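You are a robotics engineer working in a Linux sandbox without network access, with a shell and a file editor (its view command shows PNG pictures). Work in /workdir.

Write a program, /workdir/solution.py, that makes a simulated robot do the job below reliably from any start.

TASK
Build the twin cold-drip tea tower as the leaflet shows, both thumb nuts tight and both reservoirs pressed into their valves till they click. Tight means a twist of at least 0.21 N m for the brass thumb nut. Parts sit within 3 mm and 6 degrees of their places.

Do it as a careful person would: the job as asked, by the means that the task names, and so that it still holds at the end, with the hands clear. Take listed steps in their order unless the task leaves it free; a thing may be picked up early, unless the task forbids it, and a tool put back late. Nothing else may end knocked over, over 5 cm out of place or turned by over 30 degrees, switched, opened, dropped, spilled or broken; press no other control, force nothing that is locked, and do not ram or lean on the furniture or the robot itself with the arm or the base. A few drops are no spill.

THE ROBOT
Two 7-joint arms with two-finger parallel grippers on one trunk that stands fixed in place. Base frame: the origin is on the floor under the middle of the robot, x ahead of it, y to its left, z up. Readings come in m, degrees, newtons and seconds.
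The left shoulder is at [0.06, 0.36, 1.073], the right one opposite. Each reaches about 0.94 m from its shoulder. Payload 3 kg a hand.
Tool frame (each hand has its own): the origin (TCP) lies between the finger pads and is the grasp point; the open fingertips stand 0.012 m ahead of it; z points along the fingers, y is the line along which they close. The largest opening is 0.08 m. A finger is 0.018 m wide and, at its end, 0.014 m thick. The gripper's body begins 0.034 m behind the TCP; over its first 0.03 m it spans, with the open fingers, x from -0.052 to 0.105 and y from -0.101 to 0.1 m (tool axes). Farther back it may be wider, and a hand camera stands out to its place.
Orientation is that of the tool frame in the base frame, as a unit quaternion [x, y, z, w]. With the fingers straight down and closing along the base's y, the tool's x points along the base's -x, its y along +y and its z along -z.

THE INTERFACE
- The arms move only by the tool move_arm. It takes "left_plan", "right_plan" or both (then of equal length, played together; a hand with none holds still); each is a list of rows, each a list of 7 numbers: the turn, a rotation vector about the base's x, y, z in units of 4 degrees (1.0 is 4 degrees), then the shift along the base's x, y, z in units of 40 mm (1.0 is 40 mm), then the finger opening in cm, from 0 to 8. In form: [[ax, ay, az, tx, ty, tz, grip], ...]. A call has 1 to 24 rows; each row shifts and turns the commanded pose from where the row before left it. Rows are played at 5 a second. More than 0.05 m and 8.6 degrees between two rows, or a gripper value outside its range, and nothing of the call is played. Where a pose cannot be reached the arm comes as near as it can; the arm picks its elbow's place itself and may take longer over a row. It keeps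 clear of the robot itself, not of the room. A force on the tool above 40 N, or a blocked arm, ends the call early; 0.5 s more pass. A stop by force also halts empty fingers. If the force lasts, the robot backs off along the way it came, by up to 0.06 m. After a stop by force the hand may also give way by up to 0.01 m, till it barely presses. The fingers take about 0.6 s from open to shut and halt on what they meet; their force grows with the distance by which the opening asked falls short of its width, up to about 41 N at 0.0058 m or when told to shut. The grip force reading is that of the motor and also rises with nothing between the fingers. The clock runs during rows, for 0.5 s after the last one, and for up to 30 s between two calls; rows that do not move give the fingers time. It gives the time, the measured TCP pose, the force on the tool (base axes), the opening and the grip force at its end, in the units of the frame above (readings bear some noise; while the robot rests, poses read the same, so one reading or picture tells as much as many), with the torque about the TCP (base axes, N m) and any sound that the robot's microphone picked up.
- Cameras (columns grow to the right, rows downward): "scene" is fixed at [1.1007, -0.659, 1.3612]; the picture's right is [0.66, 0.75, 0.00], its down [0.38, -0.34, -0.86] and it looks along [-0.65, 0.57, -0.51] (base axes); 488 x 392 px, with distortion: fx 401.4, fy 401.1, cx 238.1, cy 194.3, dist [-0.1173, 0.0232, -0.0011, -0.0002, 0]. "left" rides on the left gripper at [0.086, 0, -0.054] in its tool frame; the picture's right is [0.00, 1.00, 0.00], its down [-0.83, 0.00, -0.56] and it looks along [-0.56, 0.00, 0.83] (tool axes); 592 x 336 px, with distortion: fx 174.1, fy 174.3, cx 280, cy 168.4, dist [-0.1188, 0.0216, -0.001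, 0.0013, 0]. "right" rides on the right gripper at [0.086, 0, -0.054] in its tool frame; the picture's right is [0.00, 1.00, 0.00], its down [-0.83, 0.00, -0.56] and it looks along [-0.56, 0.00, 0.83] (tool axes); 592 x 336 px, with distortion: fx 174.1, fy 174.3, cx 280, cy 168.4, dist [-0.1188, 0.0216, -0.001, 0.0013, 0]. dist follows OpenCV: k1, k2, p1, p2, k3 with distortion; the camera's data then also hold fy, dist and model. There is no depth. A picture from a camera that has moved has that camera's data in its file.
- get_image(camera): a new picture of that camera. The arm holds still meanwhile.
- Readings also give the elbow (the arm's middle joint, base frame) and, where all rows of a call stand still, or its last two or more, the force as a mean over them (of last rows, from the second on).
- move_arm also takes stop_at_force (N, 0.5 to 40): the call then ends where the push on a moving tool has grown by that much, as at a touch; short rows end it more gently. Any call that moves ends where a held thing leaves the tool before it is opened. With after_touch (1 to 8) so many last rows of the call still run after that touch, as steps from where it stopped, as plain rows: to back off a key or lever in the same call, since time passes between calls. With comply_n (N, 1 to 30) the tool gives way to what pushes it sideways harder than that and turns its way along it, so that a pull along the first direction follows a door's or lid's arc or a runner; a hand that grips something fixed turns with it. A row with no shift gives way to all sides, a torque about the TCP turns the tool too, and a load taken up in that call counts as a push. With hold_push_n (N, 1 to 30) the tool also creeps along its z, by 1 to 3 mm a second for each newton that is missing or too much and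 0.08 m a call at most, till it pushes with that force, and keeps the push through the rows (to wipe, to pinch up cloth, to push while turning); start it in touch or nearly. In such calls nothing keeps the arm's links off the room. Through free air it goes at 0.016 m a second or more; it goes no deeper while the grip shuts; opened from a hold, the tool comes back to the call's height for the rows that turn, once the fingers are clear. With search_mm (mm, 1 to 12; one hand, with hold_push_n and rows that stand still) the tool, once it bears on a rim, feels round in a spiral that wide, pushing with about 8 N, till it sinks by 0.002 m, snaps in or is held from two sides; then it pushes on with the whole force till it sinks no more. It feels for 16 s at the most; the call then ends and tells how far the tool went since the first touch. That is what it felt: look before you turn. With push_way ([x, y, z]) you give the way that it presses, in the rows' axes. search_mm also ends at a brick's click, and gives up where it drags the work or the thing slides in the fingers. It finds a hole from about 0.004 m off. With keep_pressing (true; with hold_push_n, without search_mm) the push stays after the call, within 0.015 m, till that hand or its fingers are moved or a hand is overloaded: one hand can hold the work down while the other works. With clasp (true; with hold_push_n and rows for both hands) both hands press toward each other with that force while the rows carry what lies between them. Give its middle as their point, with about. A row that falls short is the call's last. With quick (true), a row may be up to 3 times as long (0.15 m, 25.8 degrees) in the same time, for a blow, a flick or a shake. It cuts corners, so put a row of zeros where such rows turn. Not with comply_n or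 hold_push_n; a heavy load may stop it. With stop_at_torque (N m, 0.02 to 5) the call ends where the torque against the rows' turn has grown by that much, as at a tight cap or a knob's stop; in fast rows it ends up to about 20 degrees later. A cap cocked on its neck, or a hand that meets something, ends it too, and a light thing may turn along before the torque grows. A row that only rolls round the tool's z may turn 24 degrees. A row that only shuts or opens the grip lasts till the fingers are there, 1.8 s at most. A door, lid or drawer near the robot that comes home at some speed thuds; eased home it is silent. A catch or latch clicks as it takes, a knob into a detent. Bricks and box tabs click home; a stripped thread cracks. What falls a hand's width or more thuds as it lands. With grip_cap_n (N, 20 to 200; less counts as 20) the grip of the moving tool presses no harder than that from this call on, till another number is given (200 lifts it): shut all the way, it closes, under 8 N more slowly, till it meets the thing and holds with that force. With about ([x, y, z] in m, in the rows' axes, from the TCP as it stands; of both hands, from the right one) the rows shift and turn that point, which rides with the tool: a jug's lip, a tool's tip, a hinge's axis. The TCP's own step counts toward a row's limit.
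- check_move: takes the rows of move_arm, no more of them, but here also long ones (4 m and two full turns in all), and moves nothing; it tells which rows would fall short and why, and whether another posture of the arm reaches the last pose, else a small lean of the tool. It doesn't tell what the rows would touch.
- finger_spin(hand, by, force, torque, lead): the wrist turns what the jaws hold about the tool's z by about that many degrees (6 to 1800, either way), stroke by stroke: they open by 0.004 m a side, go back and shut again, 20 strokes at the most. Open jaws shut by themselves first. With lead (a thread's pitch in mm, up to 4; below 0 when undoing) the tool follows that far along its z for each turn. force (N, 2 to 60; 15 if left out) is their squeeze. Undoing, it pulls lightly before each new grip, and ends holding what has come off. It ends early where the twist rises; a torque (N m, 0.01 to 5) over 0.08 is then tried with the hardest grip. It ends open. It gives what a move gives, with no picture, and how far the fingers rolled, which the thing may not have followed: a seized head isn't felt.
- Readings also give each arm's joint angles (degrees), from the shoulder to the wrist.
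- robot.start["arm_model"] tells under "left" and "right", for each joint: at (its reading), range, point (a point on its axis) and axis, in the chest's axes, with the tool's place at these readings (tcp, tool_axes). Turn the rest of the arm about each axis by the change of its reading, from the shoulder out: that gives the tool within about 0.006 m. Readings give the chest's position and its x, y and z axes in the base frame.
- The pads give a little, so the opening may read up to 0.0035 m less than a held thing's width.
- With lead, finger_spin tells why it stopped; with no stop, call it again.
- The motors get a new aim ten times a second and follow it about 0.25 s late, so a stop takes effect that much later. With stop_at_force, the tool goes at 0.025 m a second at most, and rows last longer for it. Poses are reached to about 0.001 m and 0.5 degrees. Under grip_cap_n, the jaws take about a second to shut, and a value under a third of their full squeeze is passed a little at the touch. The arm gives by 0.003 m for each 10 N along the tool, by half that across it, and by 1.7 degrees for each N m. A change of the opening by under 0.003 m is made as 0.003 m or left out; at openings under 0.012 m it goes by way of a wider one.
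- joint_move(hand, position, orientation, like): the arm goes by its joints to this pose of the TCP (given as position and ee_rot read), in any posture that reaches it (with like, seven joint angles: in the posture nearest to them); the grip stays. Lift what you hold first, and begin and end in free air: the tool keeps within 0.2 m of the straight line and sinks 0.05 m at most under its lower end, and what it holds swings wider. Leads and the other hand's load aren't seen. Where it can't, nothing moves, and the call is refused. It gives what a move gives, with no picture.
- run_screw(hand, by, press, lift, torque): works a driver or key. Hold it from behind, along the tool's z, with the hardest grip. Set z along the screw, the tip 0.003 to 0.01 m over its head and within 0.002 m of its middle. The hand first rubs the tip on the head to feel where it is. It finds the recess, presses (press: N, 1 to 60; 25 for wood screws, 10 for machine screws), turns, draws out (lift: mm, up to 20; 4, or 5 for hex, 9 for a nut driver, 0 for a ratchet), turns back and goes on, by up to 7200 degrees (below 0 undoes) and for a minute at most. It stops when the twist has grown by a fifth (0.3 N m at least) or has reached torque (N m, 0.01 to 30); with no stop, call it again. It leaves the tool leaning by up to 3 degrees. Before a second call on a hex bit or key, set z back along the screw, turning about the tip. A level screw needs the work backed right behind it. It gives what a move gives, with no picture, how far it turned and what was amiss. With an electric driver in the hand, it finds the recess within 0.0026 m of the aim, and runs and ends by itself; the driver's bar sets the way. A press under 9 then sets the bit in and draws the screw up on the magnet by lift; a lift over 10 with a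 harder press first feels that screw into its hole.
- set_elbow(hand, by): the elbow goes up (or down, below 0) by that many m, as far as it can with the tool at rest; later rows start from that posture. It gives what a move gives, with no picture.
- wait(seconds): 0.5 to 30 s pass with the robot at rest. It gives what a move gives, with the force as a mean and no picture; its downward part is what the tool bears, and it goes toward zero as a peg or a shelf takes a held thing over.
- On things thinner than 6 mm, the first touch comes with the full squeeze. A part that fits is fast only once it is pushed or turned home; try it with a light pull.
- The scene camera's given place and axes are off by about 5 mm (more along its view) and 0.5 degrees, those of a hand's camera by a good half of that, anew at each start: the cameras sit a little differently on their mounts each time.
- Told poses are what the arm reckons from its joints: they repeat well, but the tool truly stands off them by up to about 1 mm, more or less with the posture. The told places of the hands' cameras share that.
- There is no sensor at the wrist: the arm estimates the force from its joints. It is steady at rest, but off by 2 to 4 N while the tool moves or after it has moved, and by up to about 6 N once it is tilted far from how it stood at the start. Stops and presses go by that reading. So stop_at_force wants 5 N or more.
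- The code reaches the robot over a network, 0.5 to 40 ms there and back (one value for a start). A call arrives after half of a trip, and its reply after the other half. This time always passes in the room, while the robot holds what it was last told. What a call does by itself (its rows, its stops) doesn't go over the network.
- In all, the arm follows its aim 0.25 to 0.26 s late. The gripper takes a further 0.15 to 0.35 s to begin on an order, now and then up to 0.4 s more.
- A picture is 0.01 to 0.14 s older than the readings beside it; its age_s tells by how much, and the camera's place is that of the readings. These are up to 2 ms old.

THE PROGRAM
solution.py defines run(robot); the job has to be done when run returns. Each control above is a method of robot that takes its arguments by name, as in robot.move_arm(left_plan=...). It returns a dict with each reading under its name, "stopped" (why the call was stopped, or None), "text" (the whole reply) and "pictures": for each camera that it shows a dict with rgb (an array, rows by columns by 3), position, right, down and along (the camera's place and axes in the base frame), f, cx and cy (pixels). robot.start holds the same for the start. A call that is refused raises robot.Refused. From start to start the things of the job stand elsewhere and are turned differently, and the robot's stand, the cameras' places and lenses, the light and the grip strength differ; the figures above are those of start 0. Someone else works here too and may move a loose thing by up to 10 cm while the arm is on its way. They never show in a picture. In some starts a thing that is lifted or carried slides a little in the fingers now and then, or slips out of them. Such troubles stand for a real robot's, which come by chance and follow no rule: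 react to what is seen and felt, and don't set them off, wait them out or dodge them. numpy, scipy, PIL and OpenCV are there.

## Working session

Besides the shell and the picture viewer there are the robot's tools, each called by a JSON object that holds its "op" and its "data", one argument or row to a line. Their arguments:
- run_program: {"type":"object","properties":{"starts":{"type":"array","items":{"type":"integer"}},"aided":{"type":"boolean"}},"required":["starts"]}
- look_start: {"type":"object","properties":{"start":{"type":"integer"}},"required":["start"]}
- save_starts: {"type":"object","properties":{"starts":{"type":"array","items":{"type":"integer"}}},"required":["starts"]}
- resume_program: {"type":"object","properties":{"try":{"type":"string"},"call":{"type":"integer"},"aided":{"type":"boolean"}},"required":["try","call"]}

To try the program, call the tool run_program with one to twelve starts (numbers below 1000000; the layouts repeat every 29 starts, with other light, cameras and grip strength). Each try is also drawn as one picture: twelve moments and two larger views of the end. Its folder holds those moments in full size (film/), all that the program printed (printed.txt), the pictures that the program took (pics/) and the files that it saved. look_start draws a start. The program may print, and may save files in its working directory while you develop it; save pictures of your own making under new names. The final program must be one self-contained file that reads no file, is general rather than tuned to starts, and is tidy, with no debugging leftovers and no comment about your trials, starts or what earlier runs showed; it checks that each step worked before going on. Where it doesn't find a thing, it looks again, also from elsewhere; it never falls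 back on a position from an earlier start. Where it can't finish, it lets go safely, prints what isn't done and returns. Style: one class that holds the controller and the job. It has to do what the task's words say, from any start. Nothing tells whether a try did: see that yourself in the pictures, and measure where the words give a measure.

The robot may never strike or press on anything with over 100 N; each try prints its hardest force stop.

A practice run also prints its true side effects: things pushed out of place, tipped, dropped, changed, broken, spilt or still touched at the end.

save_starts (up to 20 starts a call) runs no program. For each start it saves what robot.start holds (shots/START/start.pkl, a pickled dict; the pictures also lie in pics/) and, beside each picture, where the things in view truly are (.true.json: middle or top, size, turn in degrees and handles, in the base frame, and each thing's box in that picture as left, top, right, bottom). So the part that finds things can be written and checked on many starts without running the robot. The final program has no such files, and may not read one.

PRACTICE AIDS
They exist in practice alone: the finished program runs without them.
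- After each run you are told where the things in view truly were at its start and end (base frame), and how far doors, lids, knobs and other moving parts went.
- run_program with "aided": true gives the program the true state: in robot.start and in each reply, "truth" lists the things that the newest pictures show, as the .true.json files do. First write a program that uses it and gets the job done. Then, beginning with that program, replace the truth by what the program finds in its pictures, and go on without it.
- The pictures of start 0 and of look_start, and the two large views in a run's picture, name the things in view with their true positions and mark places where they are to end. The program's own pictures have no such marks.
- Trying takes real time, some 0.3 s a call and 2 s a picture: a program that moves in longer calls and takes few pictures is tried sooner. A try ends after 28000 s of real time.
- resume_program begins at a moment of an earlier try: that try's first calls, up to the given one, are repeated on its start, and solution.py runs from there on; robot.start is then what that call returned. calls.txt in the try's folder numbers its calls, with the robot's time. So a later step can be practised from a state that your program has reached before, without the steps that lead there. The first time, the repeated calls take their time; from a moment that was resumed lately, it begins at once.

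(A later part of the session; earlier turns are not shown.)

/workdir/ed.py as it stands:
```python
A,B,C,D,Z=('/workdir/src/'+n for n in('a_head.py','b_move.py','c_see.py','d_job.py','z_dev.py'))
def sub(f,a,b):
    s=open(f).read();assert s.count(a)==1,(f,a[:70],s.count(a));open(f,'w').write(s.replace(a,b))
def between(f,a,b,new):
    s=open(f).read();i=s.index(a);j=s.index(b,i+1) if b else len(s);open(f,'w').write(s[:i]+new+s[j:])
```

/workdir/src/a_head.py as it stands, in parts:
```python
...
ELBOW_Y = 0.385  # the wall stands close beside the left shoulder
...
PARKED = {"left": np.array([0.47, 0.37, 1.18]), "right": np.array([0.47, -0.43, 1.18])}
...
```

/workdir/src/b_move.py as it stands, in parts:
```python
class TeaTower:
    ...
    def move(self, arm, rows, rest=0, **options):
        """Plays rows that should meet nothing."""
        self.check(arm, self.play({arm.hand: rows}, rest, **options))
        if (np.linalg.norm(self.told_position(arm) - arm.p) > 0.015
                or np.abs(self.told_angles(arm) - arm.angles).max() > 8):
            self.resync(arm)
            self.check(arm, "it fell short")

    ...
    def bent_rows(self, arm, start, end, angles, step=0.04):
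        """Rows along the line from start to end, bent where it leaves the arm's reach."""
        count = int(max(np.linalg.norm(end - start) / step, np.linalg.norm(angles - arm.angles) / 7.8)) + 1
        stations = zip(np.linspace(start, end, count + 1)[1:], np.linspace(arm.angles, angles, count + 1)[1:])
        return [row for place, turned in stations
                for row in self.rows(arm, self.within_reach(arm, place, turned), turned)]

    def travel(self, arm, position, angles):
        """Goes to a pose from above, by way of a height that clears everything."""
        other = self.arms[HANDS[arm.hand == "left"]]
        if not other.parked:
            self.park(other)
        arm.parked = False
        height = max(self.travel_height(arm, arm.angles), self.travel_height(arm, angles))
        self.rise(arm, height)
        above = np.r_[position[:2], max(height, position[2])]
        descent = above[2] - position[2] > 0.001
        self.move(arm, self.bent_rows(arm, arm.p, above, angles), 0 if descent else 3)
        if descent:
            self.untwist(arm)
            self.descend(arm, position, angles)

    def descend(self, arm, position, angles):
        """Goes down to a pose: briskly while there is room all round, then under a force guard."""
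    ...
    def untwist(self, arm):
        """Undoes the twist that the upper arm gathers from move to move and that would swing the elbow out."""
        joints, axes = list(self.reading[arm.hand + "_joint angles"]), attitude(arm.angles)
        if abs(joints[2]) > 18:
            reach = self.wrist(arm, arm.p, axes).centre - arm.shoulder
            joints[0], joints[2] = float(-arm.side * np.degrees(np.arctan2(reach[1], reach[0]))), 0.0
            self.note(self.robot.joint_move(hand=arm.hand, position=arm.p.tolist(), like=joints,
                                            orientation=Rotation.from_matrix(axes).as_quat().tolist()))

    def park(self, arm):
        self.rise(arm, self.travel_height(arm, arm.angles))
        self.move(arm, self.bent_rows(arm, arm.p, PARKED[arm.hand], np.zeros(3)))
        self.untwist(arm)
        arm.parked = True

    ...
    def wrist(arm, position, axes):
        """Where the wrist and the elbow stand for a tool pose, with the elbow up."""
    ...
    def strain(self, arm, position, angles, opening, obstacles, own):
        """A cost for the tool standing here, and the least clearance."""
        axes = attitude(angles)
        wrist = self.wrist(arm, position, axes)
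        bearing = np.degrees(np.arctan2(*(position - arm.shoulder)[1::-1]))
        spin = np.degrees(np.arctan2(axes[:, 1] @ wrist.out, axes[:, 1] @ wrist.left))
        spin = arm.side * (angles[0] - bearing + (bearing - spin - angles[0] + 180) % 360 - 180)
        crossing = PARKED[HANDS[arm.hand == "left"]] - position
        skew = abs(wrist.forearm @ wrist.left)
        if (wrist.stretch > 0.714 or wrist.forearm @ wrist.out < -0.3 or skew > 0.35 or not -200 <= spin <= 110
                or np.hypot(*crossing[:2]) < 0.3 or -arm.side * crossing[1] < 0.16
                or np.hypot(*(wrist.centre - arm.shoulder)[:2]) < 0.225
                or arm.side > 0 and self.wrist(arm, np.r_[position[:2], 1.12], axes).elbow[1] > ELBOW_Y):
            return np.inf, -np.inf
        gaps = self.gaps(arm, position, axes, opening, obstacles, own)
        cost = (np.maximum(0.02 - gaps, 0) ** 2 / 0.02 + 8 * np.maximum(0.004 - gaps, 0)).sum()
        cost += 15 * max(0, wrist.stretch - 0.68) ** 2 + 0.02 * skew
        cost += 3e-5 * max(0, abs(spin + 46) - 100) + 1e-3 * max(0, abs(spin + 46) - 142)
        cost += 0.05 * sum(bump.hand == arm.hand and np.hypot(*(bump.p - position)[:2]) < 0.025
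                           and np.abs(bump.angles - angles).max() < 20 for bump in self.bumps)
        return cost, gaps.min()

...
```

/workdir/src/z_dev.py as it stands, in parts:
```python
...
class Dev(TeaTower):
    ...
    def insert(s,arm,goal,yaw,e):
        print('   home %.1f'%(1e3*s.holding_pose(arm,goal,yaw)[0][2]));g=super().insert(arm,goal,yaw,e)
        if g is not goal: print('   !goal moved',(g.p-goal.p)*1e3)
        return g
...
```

```bash
cd /workdir && export OMP_NUM_THREADS=1 && cat > /tmp/e5.py <<'EOF'
import sys;sys.path.insert(0,'/workdir')
from ed import *
sub(B,'''        self.move(arm, self.bent_rows(arm, arm.p, above, angles), 0 if descent else 3)
        if descent:
            self.untwist(arm)
            self.descend(arm, position, angles)
''','''        self.cross(arm, above, angles, 0 if descent else 3)
        if descent:
            self.untwist(arm)
            self.descend(arm, position, angles)

    def cross(self, arm, position, angles, rest=0):
        """Moves high above the table; the left arm goes in stages, between which its elbow is kept off the wall."""
        span = max(np.linalg.norm(position - arm.p) / 0.16, np.linalg.norm(angles - arm.angles) / 60)
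        count = int(span) + 1 if arm.hand == "left" else 1
        stages = zip(np.linspace(arm.p, position, count + 1)[1:], np.linspace(arm.angles, angles, count + 1)[1:])
        for number, (place, turned) in enumerate(stages, 1):
            self.move(arm, self.bent_rows(arm, arm.p, place, turned), rest * (number == count))
            if number < count:
                self.untwist(arm)
''')
sub(B,'''        if abs(joints[2]) > 18:
''','''        if abs(joints[2]) > 18 or self.reading[arm.hand + "_elbow"][1] > ELBOW_Y + 0.01:
''')
sub(B,'''        self.move(arm, self.bent_rows(arm, arm.p, PARKED[arm.hand], np.zeros(3)))
''','''        self.cross(arm, PARKED[arm.hand], np.zeros(3))
''')
sub(B,'''                or np.hypot(*(wrist.centre - arm.shoulder)[:2]) < 0.225
                or arm.side > 0 and self.wrist(arm, np.r_[position[:2], 1.12], axes).elbow[1] > ELBOW_Y):
            return np.inf, -np.inf
''','''                or np.hypot(*(wrist.centre - arm.shoulder)[:2]) < 0.225):
            return np.inf, -np.inf
        raised = self.wrist(arm, np.r_[position[:2], 1.12], axes)
        if raised.elbow[1] > ELBOW_Y or raised.forearm @ raised.out < -0.4:
            return np.inf, -np.inf
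''')
EOF
cp src/b_move.py /tmp/b_old.py; (python t_plan.py $(seq 0 2 28) > /tmp/p1.txt & python t_plan.py $(seq 1 2 27) > /tmp/p2.txt; wait); sort -n /tmp/p1.txt /tmp/p2.txt > /tmp/p_old.txt; python /tmp/e5.py;  (python t_plan.py $(seq 0 2 28) > /tmp/p1.txt & python t_plan.py $(seq 1 2 27) > /tmp/p2.txt; wait); sort -n /tmp/p1.txt /tmp/p2.txt > /tmp/p_new.txt; diff <(sed 's/ T[0-9]*$//' /tmp/p_old.txt) <(sed 's/ T[0-9]*$//' /tmp/p_new.txt); cut -c1-330 /tmp/p_new.txt
```

```text
Still running in the background as job /tmp/bash_jobs.1000/c7039c7d19da (pid 8476).
```

```bash
cd /workdir; cat /tmp/bash_jobs.1000/c7039c7d19da/rc; tail -50 /tmp/bash_jobs.1000/c7039c7d19da/stdout; cat /tmp/bash_jobs.1000/c7039c7d19da/stderr | tail; wc -l src/*.py; ps aux | grep python | head
```

```text
   292 src/a_head.py
   519 src/b_move.py
   262 src/c_see.py
   589 src/d_job.py
   123 src/z_dev.py
  1785 total
agent     8517  0.0  0.0   4320  2664 ?        S    20:15   0:00 grep pythoncat: /tmp/bash_jobs.1000/c7039c7d19da/rc: No such file or directory
```

```bash
cd /workdir; cat src/a_head.py src/b_move.py
```

```text
"""Builds the twin cold-drip tea tower with two arms and their hand cameras.

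Parts are found by colour, located by fitting their outlines to the pictures, taken with a grasp that
keeps the arm clear of everything else, and lowered into place under a force guard.
Lengths are in metres, angles in degrees; a part's own frame has its origin in the middle of its top.
"""
from types import SimpleNamespace as Record

import cv2
import numpy as np
from scipy.spatial.transform import Rotation

TABLE = 0.74
BASE_TOP = 0.766
ROD_TOP = 0.99
ROD_STEP = 0.974  # where the threaded studs widen into the rods
ROD_X = 0.112
SEAT_X = 0.042
ELBOW_Y = 0.385  # the wall stands close beside the left shoulder
SAFE_GAP = 0.003
TIGHT_GAP = 0.001
TWIST = 0.3  # N m; well above the 0.21 asked for, since the reading is noisy
LEAST_TWIST = 0.24
PITCH = 1.25  # mm
PLAIN = 0.5  # a part is plainly seen when this share of its outline lies on edges
MAX_SETBACKS = 8  # in a row, with no part fitted in between
IN_HOLDERS = ("brew glass", "valve", "reservoir")
VESSELS = ("beaker", "brew glass", "reservoir")
HANDS = ("left", "right")
PARKED = {"left": np.array([0.47, 0.37, 1.18]), "right": np.array([0.47, -0.43, 1.18])}
UP = np.array([0.0, 0.0, 1.0])
FINGERS_DOWN = np.diag([-1.0, 1.0, -1.0])
CAMERA_AXES = Rotation.from_euler("xyz", [-34.24, 0, 90], degrees=True).as_matrix()
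CAMERA_PLACE = np.array([0.0859, 0.0, -0.0543])

# Spheres that cover the wrist and the forearm: outward, back along the forearm, sideways, radius.
LINKS = np.array([(0, 0, -0.012, 0.058), (0, 0, 0.04, 0.058), (0, 0, 0.082, 0.06), (0.045, 0, 0, 0.057),
                  (0, 0.05, 0.085, 0.055), (0, 0.1, 0.075, 0.052), (0, 0.15, 0.05, 0.055)]
                 + [(0, back, 0, 0.063) for back in np.arange(0.08, 0.4, 0.04)])

# Mean and spread of log brightness, log red/green and log blue/green, all relative to the table.
COLOURS = {
    "table": ((-0.08, 0.01, 0.0), (0.26, 0.045, 0.055)),
    "wood": ((0.18, -0.085, 0.115), (0.15, 0.035, 0.045)),
    "amber": ((-0.36, 0.09, -0.1), (0.16, 0.06, 0.09)),
    "black": ((-1.2, -0.23, 0.42), (0.35, 0.08, 0.10)),
    "grey": ((-0.1, -0.24, 0.42), (0.22, 0.05, 0.06)),
    "white": ((0.38, -0.235, 0.39), (0.14, 0.05, 0.07)),
    "glass": ((-0.11, -0.11, 0.245), (0.13, 0.04, 0.06)),
    "gold": ((0.1, -0.05, -0.29), (0.4, 0.09, 0.10)),
    "bronze": ((-0.6, 0.24, -0.58), (0.22, 0.09, 0.18)),
    "blue": ((-0.6, -0.4, 0.85), (0.35, 0.25, 0.22)),
}


# Outline elements. shade is +1 where the part is brighter than what lies beyond the edge, -1 where darker.
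def ring(z, r, x=0.0, half="all", shade=0):
    return Record(form="ring", at=np.array([x, 0, z]), r=r, half=half, shade=shade)


def flanks(z0, z1, r, x=0.0, shade=0):
    return Record(form="flanks", at=np.array([x, 0, z0]), height=z1 - z0, r=r, shade=shade)


def frame(hx, y0, y1, z0, z1, shade=0):
    corners = np.array([[-hx, y0, z0], [hx, y0, z0], [hx, y1, z1], [-hx, y1, z1]])
    at = corners.mean(0)
    return [Record(form="line", at=at, a=corners[i - 1] - at, b=corners[i] - at, shade=shade) for i in range(4)]


def tucked(element, steepest):
    """An element under an overhang, which shows only to sight lines flatter than this slope."""
    return Record(**vars(element), steepest=steepest)


def moved(outline, x, z):
    return [Record(**{**vars(element), "at": element.at + (x, 0, z)}) for element in outline]


# Colour probes: the share of these points at height z that has (or, if not wanted, lacks) the colours.
def disc(colours, z, r0, r1, wanted=True):
    points = np.mgrid[-r1:r1 + 1e-6:0.001, -r1:r1 + 1e-6:0.001].reshape(2, -1).T
    radius = np.hypot(*points.T)
    return Record(colours=colours, z=z, points=points[(radius >= r0) & (radius <= r1)], wanted=wanted)


def strip(colours, z, x0, x1, y0, y1, wanted=True):
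    points = np.mgrid[x0:x1:0.001, y0:y1:0.001].reshape(2, -1).T
    return Record(colours=colours, z=z, points=points, wanted=wanted)


def board(hx, hy):
    return [strip("wood", -0.002, -hx + 0.004, hx - 0.004, -hy + 0.003, hy - 0.003),
            strip("wood", -0.002, -hx, hx, hy + 0.004, hy + 0.012, False),
            strip("wood", -0.002, -hx, hx, -hy - 0.012, -hy - 0.004, False),
            strip("wood", -0.002, hx + 0.004, hx + 0.014, -hy, hy, False),
            strip("wood", -0.002, -hx - 0.014, -hx - 0.004, -hy, hy, False)]


SHEET = 0.307 * np.array([np.sin(np.radians(30)), np.cos(np.radians(30))])

# top: height of a part's top as it is laid out; width and depth: where the fingers take it;
# room: half length and radius of the place that it takes up; solids: (radius, depth of top, depth of bottom).
KINDS = {
    "base": Record(
        top=BASE_TOP, yaws=range(-88, 92, 4), probes=board(0.135, 0.055),
        outline=frame(0.135, -0.055, 0.055, 0, 0, 1) + [
            element for side in (-1, 1) for element in (
                flanks(0.005, 0.08, 0.0086, side * ROD_X), flanks(0.095, 0.219, 0.004, side * ROD_X),
                ring(0, 0.0293, side * SEAT_X, "near"))]),
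    "leaflet": Record(
        top=TABLE, yaws=range(-12, 13, 2),
        probes=[strip("white grey", 0, -0.205, 0.205, 0.001, 0.007),
                strip("white grey", 0, -0.205, 0.205, -0.01, -0.002, False)] + [
                    strip("white grey", 0.05, x - 0.006, x + 0.006, 0.02, 0.036, abs(x) < 0.212)
                    for x in (-0.222, -0.204, 0.204, 0.222)],
        outline=frame(0.212, 0.0025, SHEET[0], 0.0043, SHEET[1], 1)),
    "beaker": Record(
        top=0.806, width=0.056, depth=0.01, room=(0.0, 0.04),
        probes=[disc("glass white", -0.045, 0, 0.02), disc("glass white", -0.064, 0, 0.024)],
        solids=[(0.028, 0, 0.066)],
        outline=[ring(0, 0.028), ring(0, 0.0255), flanks(-0.062, -0.004, 0.028), ring(-0.066, 0.028, half="near")]),
    "shelf": Record(
        top=0.767, width=0.052, depth=0.003, yaws=range(-88, 92, 4), room=(0.1, 0.03),
        probes=board(0.13, 0.026), solids=[(0.0, 0, 0.015)],
        outline=frame(0.13, -0.026, 0.026, 0, 0) + [
            ring(0, r, side * x) for side in (-1, 1) for x, r in ((SEAT_X, 0.0119), (ROD_X, 0.0046))]),
    "brew glass": Record(
        top=0.832, width=0.054, depth=0.01,
        probes=[disc("amber bronze", -0.012, 0, 0.02), disc("amber bronze", -0.04, 0, 0.02),
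                disc("grey", -0.055, 0.024, 0.04)],
        solids=[(0.027, 0, 0.055), (0.011, 0.055, 0.082)],
        outline=[ring(0, 0.027), ring(0, 0.0242), flanks(-0.052, -0.004, 0.0265), ring(-0.055, 0.026, half="near")]),
    "filter": Record(
        top=0.804, width=0.012, depth=0.001,
        probes=[disc("white", -0.061, 0.005, 0.019), disc("white", -0.061, 0.027, 0.033, False)],
        solids=[(0.006, 0, 0.014), (0.002, 0.014, 0.061), (0.0225, 0.061, 0.064)],
        outline=[ring(-0.061, 0.0225, half="far", shade=1), ring(-0.063, 0.0225, half="near", shade=1),
                 ring(0, 0.006, half="far"), flanks(-0.013, -0.002, 0.006), ring(-0.014, 0.006, half="near")]),
    "spacer": Record(
        top=0.832, width=0.0174, depth=0.001, room=(0.0, 0.018),
        probes=[disc("bronze", -0.075, 0, 0.005), disc("bronze", -0.045, 0, 0.005),
                disc("bronze gold", -0.015, 0, 0.005), disc("bronze", 0.03, 0, 0.005, False)],
        solids=[(0.0087, 0, 0.092)],
        outline=[ring(0, 0.0087), ring(0, 0.0047, shade=-1), flanks(-0.09, -0.003, 0.0087),
                 ring(-0.092, 0.0087, half="near")]),
    "nut": Record(
        top=0.757, width=0.029, depth=0.004,
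        probes=[disc("gold", 0, 0.006, 0.013), disc("gold", 0, 0.019, 0.025, False)],
        solids=[(0.015, 0, 0.011), (0.009, 0.011, 0.017)],
        outline=[ring(0, 0.0145), ring(0, 0.004, shade=-1), ring(-0.011, 0.0145, half="near"),
                 tucked(ring(-0.017, 0.009, half="near"), 0.5), tucked(flanks(-0.017, -0.013, 0.009), 0.3)]),
    "valve": Record(
        top=0.792, width=0.034, depth=0.004,
        probes=[disc("black", 0, 0, 0.015), disc("black", 0, 0.022, 0.028, False)],
        solids=[(0.017, 0, 0.015), (0.011, 0.015, 0.043)],
        outline=[ring(0, 0.017, half="far"), ring(0, 0.007, shade=-1), flanks(-0.014, -0.001, 0.017),
                 ring(-0.015, 0.017, half="near")]),
    "reservoir": Record(
        top=0.824, width=0.056, depth=0.012,
        probes=[disc("blue", -0.012, 0, 0.022), disc("blue", -0.05, 0, 0.022)],
        solids=[(0.028, 0, 0.067), (0.0065, 0.067, 0.081)],
        outline=[ring(0, 0.028), ring(0, 0.0252), flanks(-0.063, -0.004, 0.0275), ring(-0.067, 0.027, half="near")]),
    "lid": Record(
        top=0.768, width=0.015, depth=0.003,
        probes=[disc("wood", -0.014, 0.012, 0.026), disc("wood", -0.014, 0.034, 0.04, False),
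                disc("gold bronze", -0.004, 0, 0.006)],
        solids=[(0.0075, 0, 0.014), (0.029, 0.014, 0.02), (0.024, 0.02, 0.028)],
        outline=[ring(-0.014, 0.029), ring(-0.02, 0.029, half="near"), ring(0, 0.0075, half="far"),
                 flanks(-0.013, -0.002, 0.0075), ring(-0.014, 0.0075, half="near")]),
}

# How the parts that can fall over come to lie: the lean of their axis, the height of their origin, their colours.
FALLEN = {"beaker": (90, 0.028, "grey white glass"), "brew glass": (90, 0.027, "amber bronze"),
          "filter": (106, 0.0058, "white grey glass"), "spacer": (90, 0.0087, "bronze gold"),
          "valve": (67, 0.0218, "black"), "reservoir": (90, 0.028, "blue")}


def turn(vector):
    """The rotation matrix of a rotation vector in radians."""
    return cv2.Rodrigues(np.asarray(vector, float))[0]


def placed(position, yaw=0.0, lean=0.0):
    """A pose that is upright, or whose top leans toward the heading yaw."""
    return Record(p=np.array(position, float), R=turn(UP * np.radians(yaw)) @ turn([0, np.radians(lean), 0]))


def carried(tool, grip):
    """The pose of a part in the room, given its pose in the tool's frame."""
    return Record(p=tool.p + tool.R @ grip.p, R=tool.R @ grip.R)


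def heading(pose):
    return np.degrees(np.arctan2(-pose.R[0, 1], pose.R[1, 1]))


def lean_toward(pose, yaw):
    return np.degrees(np.arctan2(pose.R[:2, 2] @ (np.cos(np.radians(yaw)), np.sin(np.radians(yaw))), pose.R[2, 2]))


def fallen(pose):
    return pose.R[2, 2] < 0.7


def settled(pose):
    """A fitted pose made exactly upright or, for a fallen part, rid of any turn about its own axis."""
    if not fallen(pose):
        return placed(pose.p, heading(pose))
    yaw = np.degrees(np.arctan2(pose.R[1, 2], pose.R[0, 2]))
    return placed(pose.p, yaw, lean_toward(pose, yaw))


def outline_of(kind, pose):
    """A part's outline as seen from above, which for a fallen one is from its side."""
    if not fallen(pose):
        return KINDS[kind].outline
    sides = [[flanks(-bottom, -top, r), ring(-top, r, half="top"), ring(-bottom, r, half="bottom")]
             for r, top, bottom in KINDS[kind].solids]
    if kind in VESSELS:
        sides[0] = KINDS[kind].outline
    return sum(sides, [])


def attitude(angles):
    """The tool's axes for a yaw, a tilt about the closing line and a roll, all from fingers down."""
    return Rotation.from_euler("ZYX", angles, degrees=True).as_matrix() @ FINGERS_DOWN


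def angles_of(axes, near_yaw):
    yaw, tilt, roll = Rotation.from_matrix(axes @ FINGERS_DOWN).as_euler("ZYX", degrees=True)
    return np.array([near_yaw + (yaw - near_yaw + 180) % 360 - 180, tilt, roll])


def pad_reach(tilt):
    """How far below its middle a finger's square pad reaches at this tilt."""
    return 0.009 * (abs(np.cos(np.radians(tilt))) + abs(np.sin(np.radians(tilt))))


def shifts(x, y, z, step, turns=((0, 0, 0),), lever=(0, 0, 0)):
    """A grid of shifts that reaches this far to either side, each with every one of the turns (rotation vectors).

    The turns are about a pivot, from which lever leads to the part's origin.
    """
    ranges = [np.arange(-round(r / step), round(r / step) + 1) * step for r in (x, y, z)]
    grid = np.stack(np.meshgrid(*ranges, [0], [0], [0]), -1).reshape(-1, 6)
    return np.vstack([grid + np.r_[turn(vector) @ lever - lever, vector] for vector in np.radians(turns)])


def column(centre, top, radius=0.0, half=(0.0, 0.0), yaw=0.0, bottom=0.0, slope=0.0):
    """An upright box with rounded corners, which also serves as a cylinder; its top may rise along its y."""
    return [centre[0], centre[1], np.cos(np.radians(yaw)), np.sin(np.radians(yaw)), *half, radius, top, bottom, slope]


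def distances(points, columns, hollow_below=False):
    """Signed distance of each point from each column; unless hollow_below, they reach down to the floor."""
    cx, cy, c, s, hx, hy, radius, top, bottom, slope = np.array(columns, np.float32).T
    x, y, z = np.moveaxis(points.astype(np.float32), -1, 0)[..., None]
    across = c * (y - cy) - s * (x - cx)
    u, v = np.abs(c * (x - cx) + s * (y - cy)) - hx, np.abs(across) - hy
    side = np.hypot(np.maximum(u, 0), np.maximum(v, 0)) + np.minimum(np.maximum(u, v), 0) - radius
    high = (z - top - slope * across) / np.hypot(1, slope)
    if hollow_below:
        high = np.maximum(high, bottom - z)
    return np.hypot(np.maximum(side, 0), np.maximum(high, 0)) + np.minimum(np.maximum(side, high), 0)


def beads(xs, ys, zs, radius):
    """Spheres (x, y, z, radius) on a grid."""
    return np.stack(np.meshgrid(xs, ys, zs, [radius]), -1).reshape(-1, 4)


# Seats on the tower in the leaflet's order: the part, its places along the tower, the height of its top when
# home, how far above that it meets its hole or rod, how far above it comes to rest, and what it is lined up with.
STEPS = [
    ("beaker", (-SEAT_X, SEAT_X), 0.827, 0.005, 0.0, "base"),
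    ("shelf", (0.0,), 0.8665, 0.139, 0.0, "rods"),
    ("brew glass", (-SEAT_X, SEAT_X), 0.923, 0.026, 0.0, "shelf"),
    ("filter", (-SEAT_X, SEAT_X), 0.936, 0.051, 0.0, "brew glass"),
    ("spacer", (-ROD_X, ROD_X), 0.959, 0.124, 0.0, "rod"),
    ("shelf", (0.0,), 0.9735, 0.032, 0.0, "rods"),
    ("nut", (-ROD_X, ROD_X), 0.9905, 0.017, 0.009, "rod"),
    ("valve", (-SEAT_X, SEAT_X), 0.9885, 0.028, 0.0, "shelf"),
    ("reservoir", (-SEAT_X, SEAT_X), 1.0555, 0.014, 0.001, "valve"),
    ("lid", (-SEAT_X, SEAT_X), 1.0755, 0.008, 0.0, "reservoir"),
]


class Setback(Exception):
    """A step did not work; the message says what was seen or felt."""


class TeaTower:
    def __init__(self, robot):
        self.robot = robot
        self.reading = robot.start
        self.arms = {hand: self.make_arm(hand, side) for hand, side in zip(HANDS, (1, -1))}
        self.tower = None
        self.leaflet = None
        self.loose = []
        self.holders = []
        self.holes = []
        self.work_area = None
        self.misses = []
        self.bumps = []
        self.heard = []
        self.sweeps = 0
        self.seats = [Record(kind=kind, step=step, x=x, top=top, entry=entry, short=short, guide=guide,
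                             filled=False, fast=not short, askew=None, doubted=False, tries=0)
                      for step, (kind, places, top, entry, short, guide) in enumerate(STEPS) for x in places]
< truncated lines 311-566 >
... def obstacles(self, *without):
        foot, behind, yaw = self.leaflet.p, self.leaflet.R[:, 1], heading(self.leaflet)
        sheet = column(foot, TABLE, 0, (0.22, SHEET[0]), yaw, slope=SHEET[1] / SHEET[0])
        wall = column(foot + behind * 0.72, 2.0, 0, (1.0, 0.5), yaw)
        return [sheet, wall] + self.tower_solids() + self.loose_solids(*without) + self.holders

    def gaps(self, arm, position, axes, opening, obstacles, own):
        """The clearance of the hand and forearm from each obstacle; own is the part between the fingers."""
        wrist, hand, body = self.wrist(arm, position, axes), self.hand_spheres(arm, opening), len(arm.body)
        centres = np.vstack([hand[:, :3] @ axes.T + position,
                             wrist.centre + LINKS[:, :3] @ [wrist.out, -wrist.forearm, -arm.side * wrist.left]])
        radii = np.r_[hand[:, 3], LINKS[:, 3]][:, None]
        centres[body:len(hand), 2] += 0.002
        return np.r_[(distances(centres, obstacles) - radii).min(0),
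                     (distances(centres[:body], own + [column(position, TABLE, 1.0)]) - radii[:body]).min(0)]

    def strain(self, arm, position, angles, opening, obstacles, own):
        """A cost for the tool standing here, and the least clearance."""
        axes = attitude(angles)
        wrist = self.wrist(arm, position, axes)
        bearing = np.degrees(np.arctan2(*(position - arm.shoulder)[1::-1]))
        spin = np.degrees(np.arctan2(axes[:, 1] @ wrist.out, axes[:, 1] @ wrist.left))
        spin = arm.side * (angles[0] - bearing + (bearing - spin - angles[0] + 180) % 360 - 180)
        crossing = PARKED[HANDS[arm.hand == "left"]] - position
        skew = abs(wrist.forearm @ wrist.left)
        if (wrist.stretch > 0.714 or wrist.forearm @ wrist.out < -0.3 or skew > 0.35 or not -200 <= spin <= 110
                or np.hypot(*crossing[:2]) < 0.3 or -arm.side * crossing[1] < 0.16
                or np.hypot(*(wrist.centre - arm.shoulder)[:2]) < 0.225):
            return np.inf, -np.inf
        raised = self.wrist(arm, np.r_[position[:2], 1.12], axes)
        if raised.elbow[1] > ELBOW_Y or raised.forearm @ raised.out < -0.4:
            return np.inf, -np.inf
        gaps = self.gaps(arm, position, axes, opening, obstacles, own)
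        cost = (np.maximum(0.02 - gaps, 0) ** 2 / 0.02 + 8 * np.maximum(0.004 - gaps, 0)).sum()
        cost += 15 * max(0, wrist.stretch - 0.68) ** 2 + 0.02 * skew
        cost += 3e-5 * max(0, abs(spin + 46) - 100) + 1e-3 * max(0, abs(spin + 46) - 142)
        cost += 0.05 * sum(bump.hand == arm.hand and np.hypot(*(bump.p - position)[:2]) < 0.025
                           and np.abs(bump.angles - angles).max() < 20 for bump in self.bumps)
        return cost, gaps.min()

    @staticmethod
    def tool_pose(kind, pose, grasp, yaw, taking=False):
        """Where the tool stands to hold the part in this pose; only to take it, it may stand aside."""
        lean = lean_toward(pose, yaw)
        angles = np.array([yaw, grasp.tilt + lean, grasp.roll])
        depth = grasp.depth - pad_reach(grasp.tilt) + pad_reach(0)
        pad = pose.p + placed(UP, yaw, lean).R @ [grasp.along, taking * grasp.aside, -depth]
        return pad - 0.003 * attitude(angles)[:, 2], angles

    def best_yaw(self, arm, kind, pose, grasp, obstacles, taking):
        """The least strained way to stand at a part with this grasp, as (cost, clearance, yaw)."""
        def attempt(yaw):
            cost, gap = self.strain(arm, *self.tool_pose(kind, pose, grasp, yaw, taking), opening, obstacles, own)
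            return cost + 1e-5 * abs(yaw - bearing), gap, yaw

        opening, own = grasp.opening if taking else KINDS[kind].width + 0.01, self.solids_of(kind, pose)
        bearing = np.degrees(np.arctan2(*(pose.p - arm.shoulder)[1::-1]))
        is_round = kind != "shelf" and not fallen(pose)
        yaws = bearing + np.arange(-216, 217, 12) if is_round else heading(pose) + np.arange(-360, 361, 180)
        yaws = [yaw for yaw in yaws
                if abs(arm.side * (yaw - bearing) + 46) < 175 and abs(grasp.tilt + lean_toward(pose, yaw)) < 65]
        best = min(map(attempt, yaws), default=(np.inf, -np.inf, 0.0))
        if is_round and best[0] < np.inf:
            best = min(best, *map(attempt, best[2] + np.array([-8, -4, 4, 8])))
        return best

    @staticmethod
    def grasps(part, fine):
        """The ways to hold a part, the plainest first; fine adds steps between them and shallower grips."""
        model, shelf = KINDS[part.kind], part.kind == "shelf"
        if fallen(part.pose):
            lean, found = lean_toward(part.pose, heading(part.pose)), []
            for tilt in (*range(28, 64, 5), *range(70, 150, 10)):
                for depth in (0.005, 0.011) if tilt < 65 else (0.008, model.solids[0][2] / 2):
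                    lack = TABLE + 0.002 + pad_reach(lean - tilt) - part.pose.p[2] + depth * part.pose.R[2, 2]
                    found += [Record(tilt=side * tilt, along=side * max(lack, 0), aside=0.0, roll=0, depth=depth,
                                     opening=min(0.08, model.width + 0.02), cost=2e-4 * abs(tilt - lean) - depth / 2)
                              for side in (-1, 1)]
            return sorted(found, key=lambda grasp: grasp.cost)
        tilts = range(-20, 31, 5 if fine else 10) if shelf else range(-52, 53, 4) if fine else range(-40, 41, 8)
        alongs = np.arange(-0.045, 0.05, 0.01) if shelf else (-0.004, 0.0, 0.004) if fine else (0.0,)
        depths = (model.depth, 0.003) if fine and model.depth > 0.005 else (model.depth,)
        dodges = [(0.0, 0)] + [(side * aside, -side * roll) for side in (-1, 1) if shelf
                               for aside, roll in ((0, 4), (0.005, 4), (0.005, 8), (0.011, 8), (0.011, 12))]
        found = [Record(tilt=tilt, along=along, aside=aside, roll=roll, depth=depth,
                        opening=min(0.08, model.width + (0.012 + 2 * abs(aside) if shelf else 0.02)),
                        cost=5e-4 * abs(tilt) + 0.15 * abs(along) + 0.5 * abs(aside) + 1.5e-3 * abs(roll) - depth)
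                 for tilt in tilts for along in alongs for depth in depths for aside, roll in dodges]
        return sorted(found, key=lambda grasp: grasp.cost)

    def plan(self, parts, goals, fine=False, grasps=None):
        """Chooses which of the parts goes to which goal pose, with which arm and grasp; gap is the least clearance."""
        kind, best = parts[0].kind, Record(cost=np.inf, gap=-np.inf)
        for part in parts:
            obstacles, puts = np.float32(self.obstacles(part)), {}
            for grasp in grasps or self.grasps(part, fine):
                for arm in self.arms.values():
                    cost = grasp.cost + 0.002 * arm.parked
                    if cost >= best.cost:
                        continue
                    take = self.best_yaw(arm, kind, part.pose, grasp, obstacles, True)
                    if cost + take[0] >= best.cost:
                        continue
                    key = (arm.hand, grasp.tilt, grasp.along, grasp.roll, grasp.depth)
                    if key not in puts:
                        puts[key] = min(self.best_yaw(arm, kind, goal, grasp, obstacles, False) + (number,)
                                        for number, goal in enumerate(goals))
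                    put = puts[key]
                    if cost + take[0] + put[0] < best.cost:
                        best = Record(cost=cost + take[0] + put[0], gap=min(take[1], put[1]), part=part, arm=arm,
                                      grasp=grasp, take_yaw=take[2], put_yaw=put[2], goal=put[3], spot=None)
        if best.gap < TIGHT_GAP and not (fine or grasps or fallen(parts[0].pose)):
            return self.plan(parts, goals, True)
        return best

    def polish(self, plan, goals):
        """Varies the grasp of a tight plan a little, for more clearance."""
        if not -0.01 < plan.gap < SAFE_GAP or fallen(plan.part.pose):
            return plan
        grasp, rolls = plan.grasp, (0, -2, 2) if plan.part.kind == "shelf" else (0,)
        return self.plan([plan.part], goals, grasps=[
            Record(**{**vars(grasp), "tilt": grasp.tilt + tilt, "roll": grasp.roll + roll,
                      "depth": max(0.0, grasp.depth - lift), "cost": lift})
            for lift in (0.0, 0.003) for tilt in (0, -2, 2, -4, 4) for roll in rolls])

    def outlook(self, part):
        """The clearance with which the part can be fitted when its turn comes."""
        loose, seats = self.loose, self.seats
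        step = min(seat.step for seat in seats if seat.kind == part.kind and not seat.filled)
        later = {seat.kind for seat in seats if seat.step > step}
        self.loose = [other for other in loose if other.kind in later]
        self.seats = [Record(**{**vars(seat), "filled": seat.filled or seat.step < step}) for seat in seats]
        plan = self.plan([part], [self.seat_pose(seat) for seat in seats if seat.step == step])
        self.loose, self.seats = loose, seats
        return plan.gap

    def room_to_take(self, part, without=None):
        """The best clearance with which the part can be taken now, if the part without were gone."""
        obstacles = np.float32(self.obstacles(part, without))
        return max(self.best_yaw(arm, part.kind, part.pose, grasp, obstacles, True)[1]
                   for grasp in self.grasps(part, True) for arm in self.arms.values())

    def clearings(self, part):
        """Roomy places on the table, the roomiest first."""
        grid = np.mgrid[0.3:0.86:0.02, -0.24:0.3:0.02, TABLE:TABLE + 1].T.reshape(-1, 3)
        inside = [cv2.pointPolygonTest(self.work_area, (x, y), True) >= -0.01 for x, y, _ in grid]
        ends = np.linspace(-0.11, 0.11, 5) if part.kind == "shelf" else [0.0]
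        room = np.min([distances(grid + [x, 0, 0.001], self.obstacles(part)).min(1) for x in ends], 0)
        places = []
        for cell in np.argsort(-room):
            if inside[cell] and room[cell] > 0.045 and all(np.linalg.norm(grid[cell] - p) > 0.06 for p in places):
                places.append(grid[cell])
        return places[:10]

    def free_spots(self, part):
        """Where the part can be stood: a roomy place on the table, or an empty holder that takes its neck."""
        solids = KINDS[part.kind].solids
        if part.kind not in IN_HOLDERS:
            return [placed(place + solids[-1][2] * UP) for place in self.clearings(part)[:6]]
        return [placed(hole.p + solids[0][2] * UP) for hole in self.holes if hole.radius >= solids[1][0]
                and all(np.hypot(*(other.pose.p - hole.p)[:2]) > 0.05 for other in self.loose)]

    def neighbours(self, part, reach):
        return [other for other in self.loose if np.hypot(*(other.pose.p - part.pose.p)[:2]) < reach]

    def plan_detour(self, part, sake):
        """A plan that moves the part to a spot where it is easy to take and in nobody's way, or None.

        The part sake is the one that needs the room.
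        """
        home = part.pose
        for spot in self.free_spots(part) if part.detours < 2 else []:
            plan = self.plan([part], [spot])
            part.pose = plan.spot = spot
            good = (plan.gap > TIGHT_GAP and (sake is part or self.room_to_take(sake) > TIGHT_GAP)
                    and all(self.outlook(other) > TIGHT_GAP for other in self.neighbours(part, 0.13)))
            part.pose = home
            if good:
                return plan
        return None

    def plan_righting(self, part):
        """A plan that stands a fallen part up, or that first lays it where there is room to do so, or None."""
        spots = self.free_spots(part)
        plan = self.plan([part], spots) if spots else None
        if plan and plan.gap > TIGHT_GAP:
            plan.spot = spots[plan.goal]
            return plan
        (lean, height, _), length = FALLEN[part.kind], KINDS[part.kind].solids[-1][2]
        beds = [placed(place + placed(UP, yaw).R @ (length / 2, 0, height), yaw, lean)
                for place in self.clearings(part) for yaw in range(0, 360, 20)]
        moves = [self.plan([part], [bed]) for bed in beds]
        beds, moves = ([item for item, move in zip(items, moves) if move.gap > TIGHT_GAP] for items in (beds, moves))
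        if not beds:
            return None
        spots += [self.seat_pose(seat) for seat in self.open_seats() if seat.kind == part.kind]
        loose, self.loose = self.loose, [other for other in self.loose if other is not part]
        backward = self.plan([Record(kind=part.kind, pose=spot) for spot in spots], beds,
                             grasps=self.grasps(Record(kind=part.kind, pose=beds[0]), True))
        self.loose = loose
        if backward.gap < SAFE_GAP:
            return None
        moves[backward.goal].spot = beds[backward.goal]
        return moves[backward.goal]

    def plan_relief(self, part):
        """A plan that brings the part out of its tight place or moves a neighbour out of the way, or None."""
        if fallen(part.pose):
            plan = self.plan_righting(part) if part.detours < 4 else None
            if plan:
                return plan
        if self.room_to_take(part) > TIGHT_GAP:
            return None if part.kind in IN_HOLDERS or fallen(part.pose) else self.plan_detour(part, part)
        for other in self.neighbours(part, 0.16):
            if other is not part and self.room_to_take(part, other) > SAFE_GAP:
                detour = self.plan_detour(other, part)
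                if detour:
                    return detour
        return None

    def open_seats(self):
        """The empty seats of the first step that is not complete."""
        step = min((seat.step for seat in self.seats if not seat.filled), default=None)
        return [seat for seat in self.seats if seat.step == step and not seat.filled]

    def next_plan(self, seats):
        """What to take next: a part for one of these seats, or first one that must come out of a tight place."""
        parts = [part for part in self.loose if part.kind == seats[0].kind]
        if not parts:
            raise Setback(f"no {seats[0].kind} was found")
        goals = [self.seat_pose(seat) for seat in seats]
        plan = self.polish(self.plan(parts, goals), goals)
        awkward = parts if plan.gap < TIGHT_GAP else []
        for part in self.loose:
            if part.kind not in IN_HOLDERS + ("shelf", seats[0].kind) and part.weighed < seats[0].step:
                awkward = awkward + [part] * int(self.outlook(part) < TIGHT_GAP)
                part.weighed = seats[0].step if awkward and awkward[-1] is part else len(STEPS)
        for part in awkward:
            relief = self.plan_relief(part)
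            if relief:
                for other in awkward:
                    other.weighed = -1
                return relief
        if plan.gap < -0.002:
            raise Setback(f"no {seats[0].kind} can be reached")
        return plan
```

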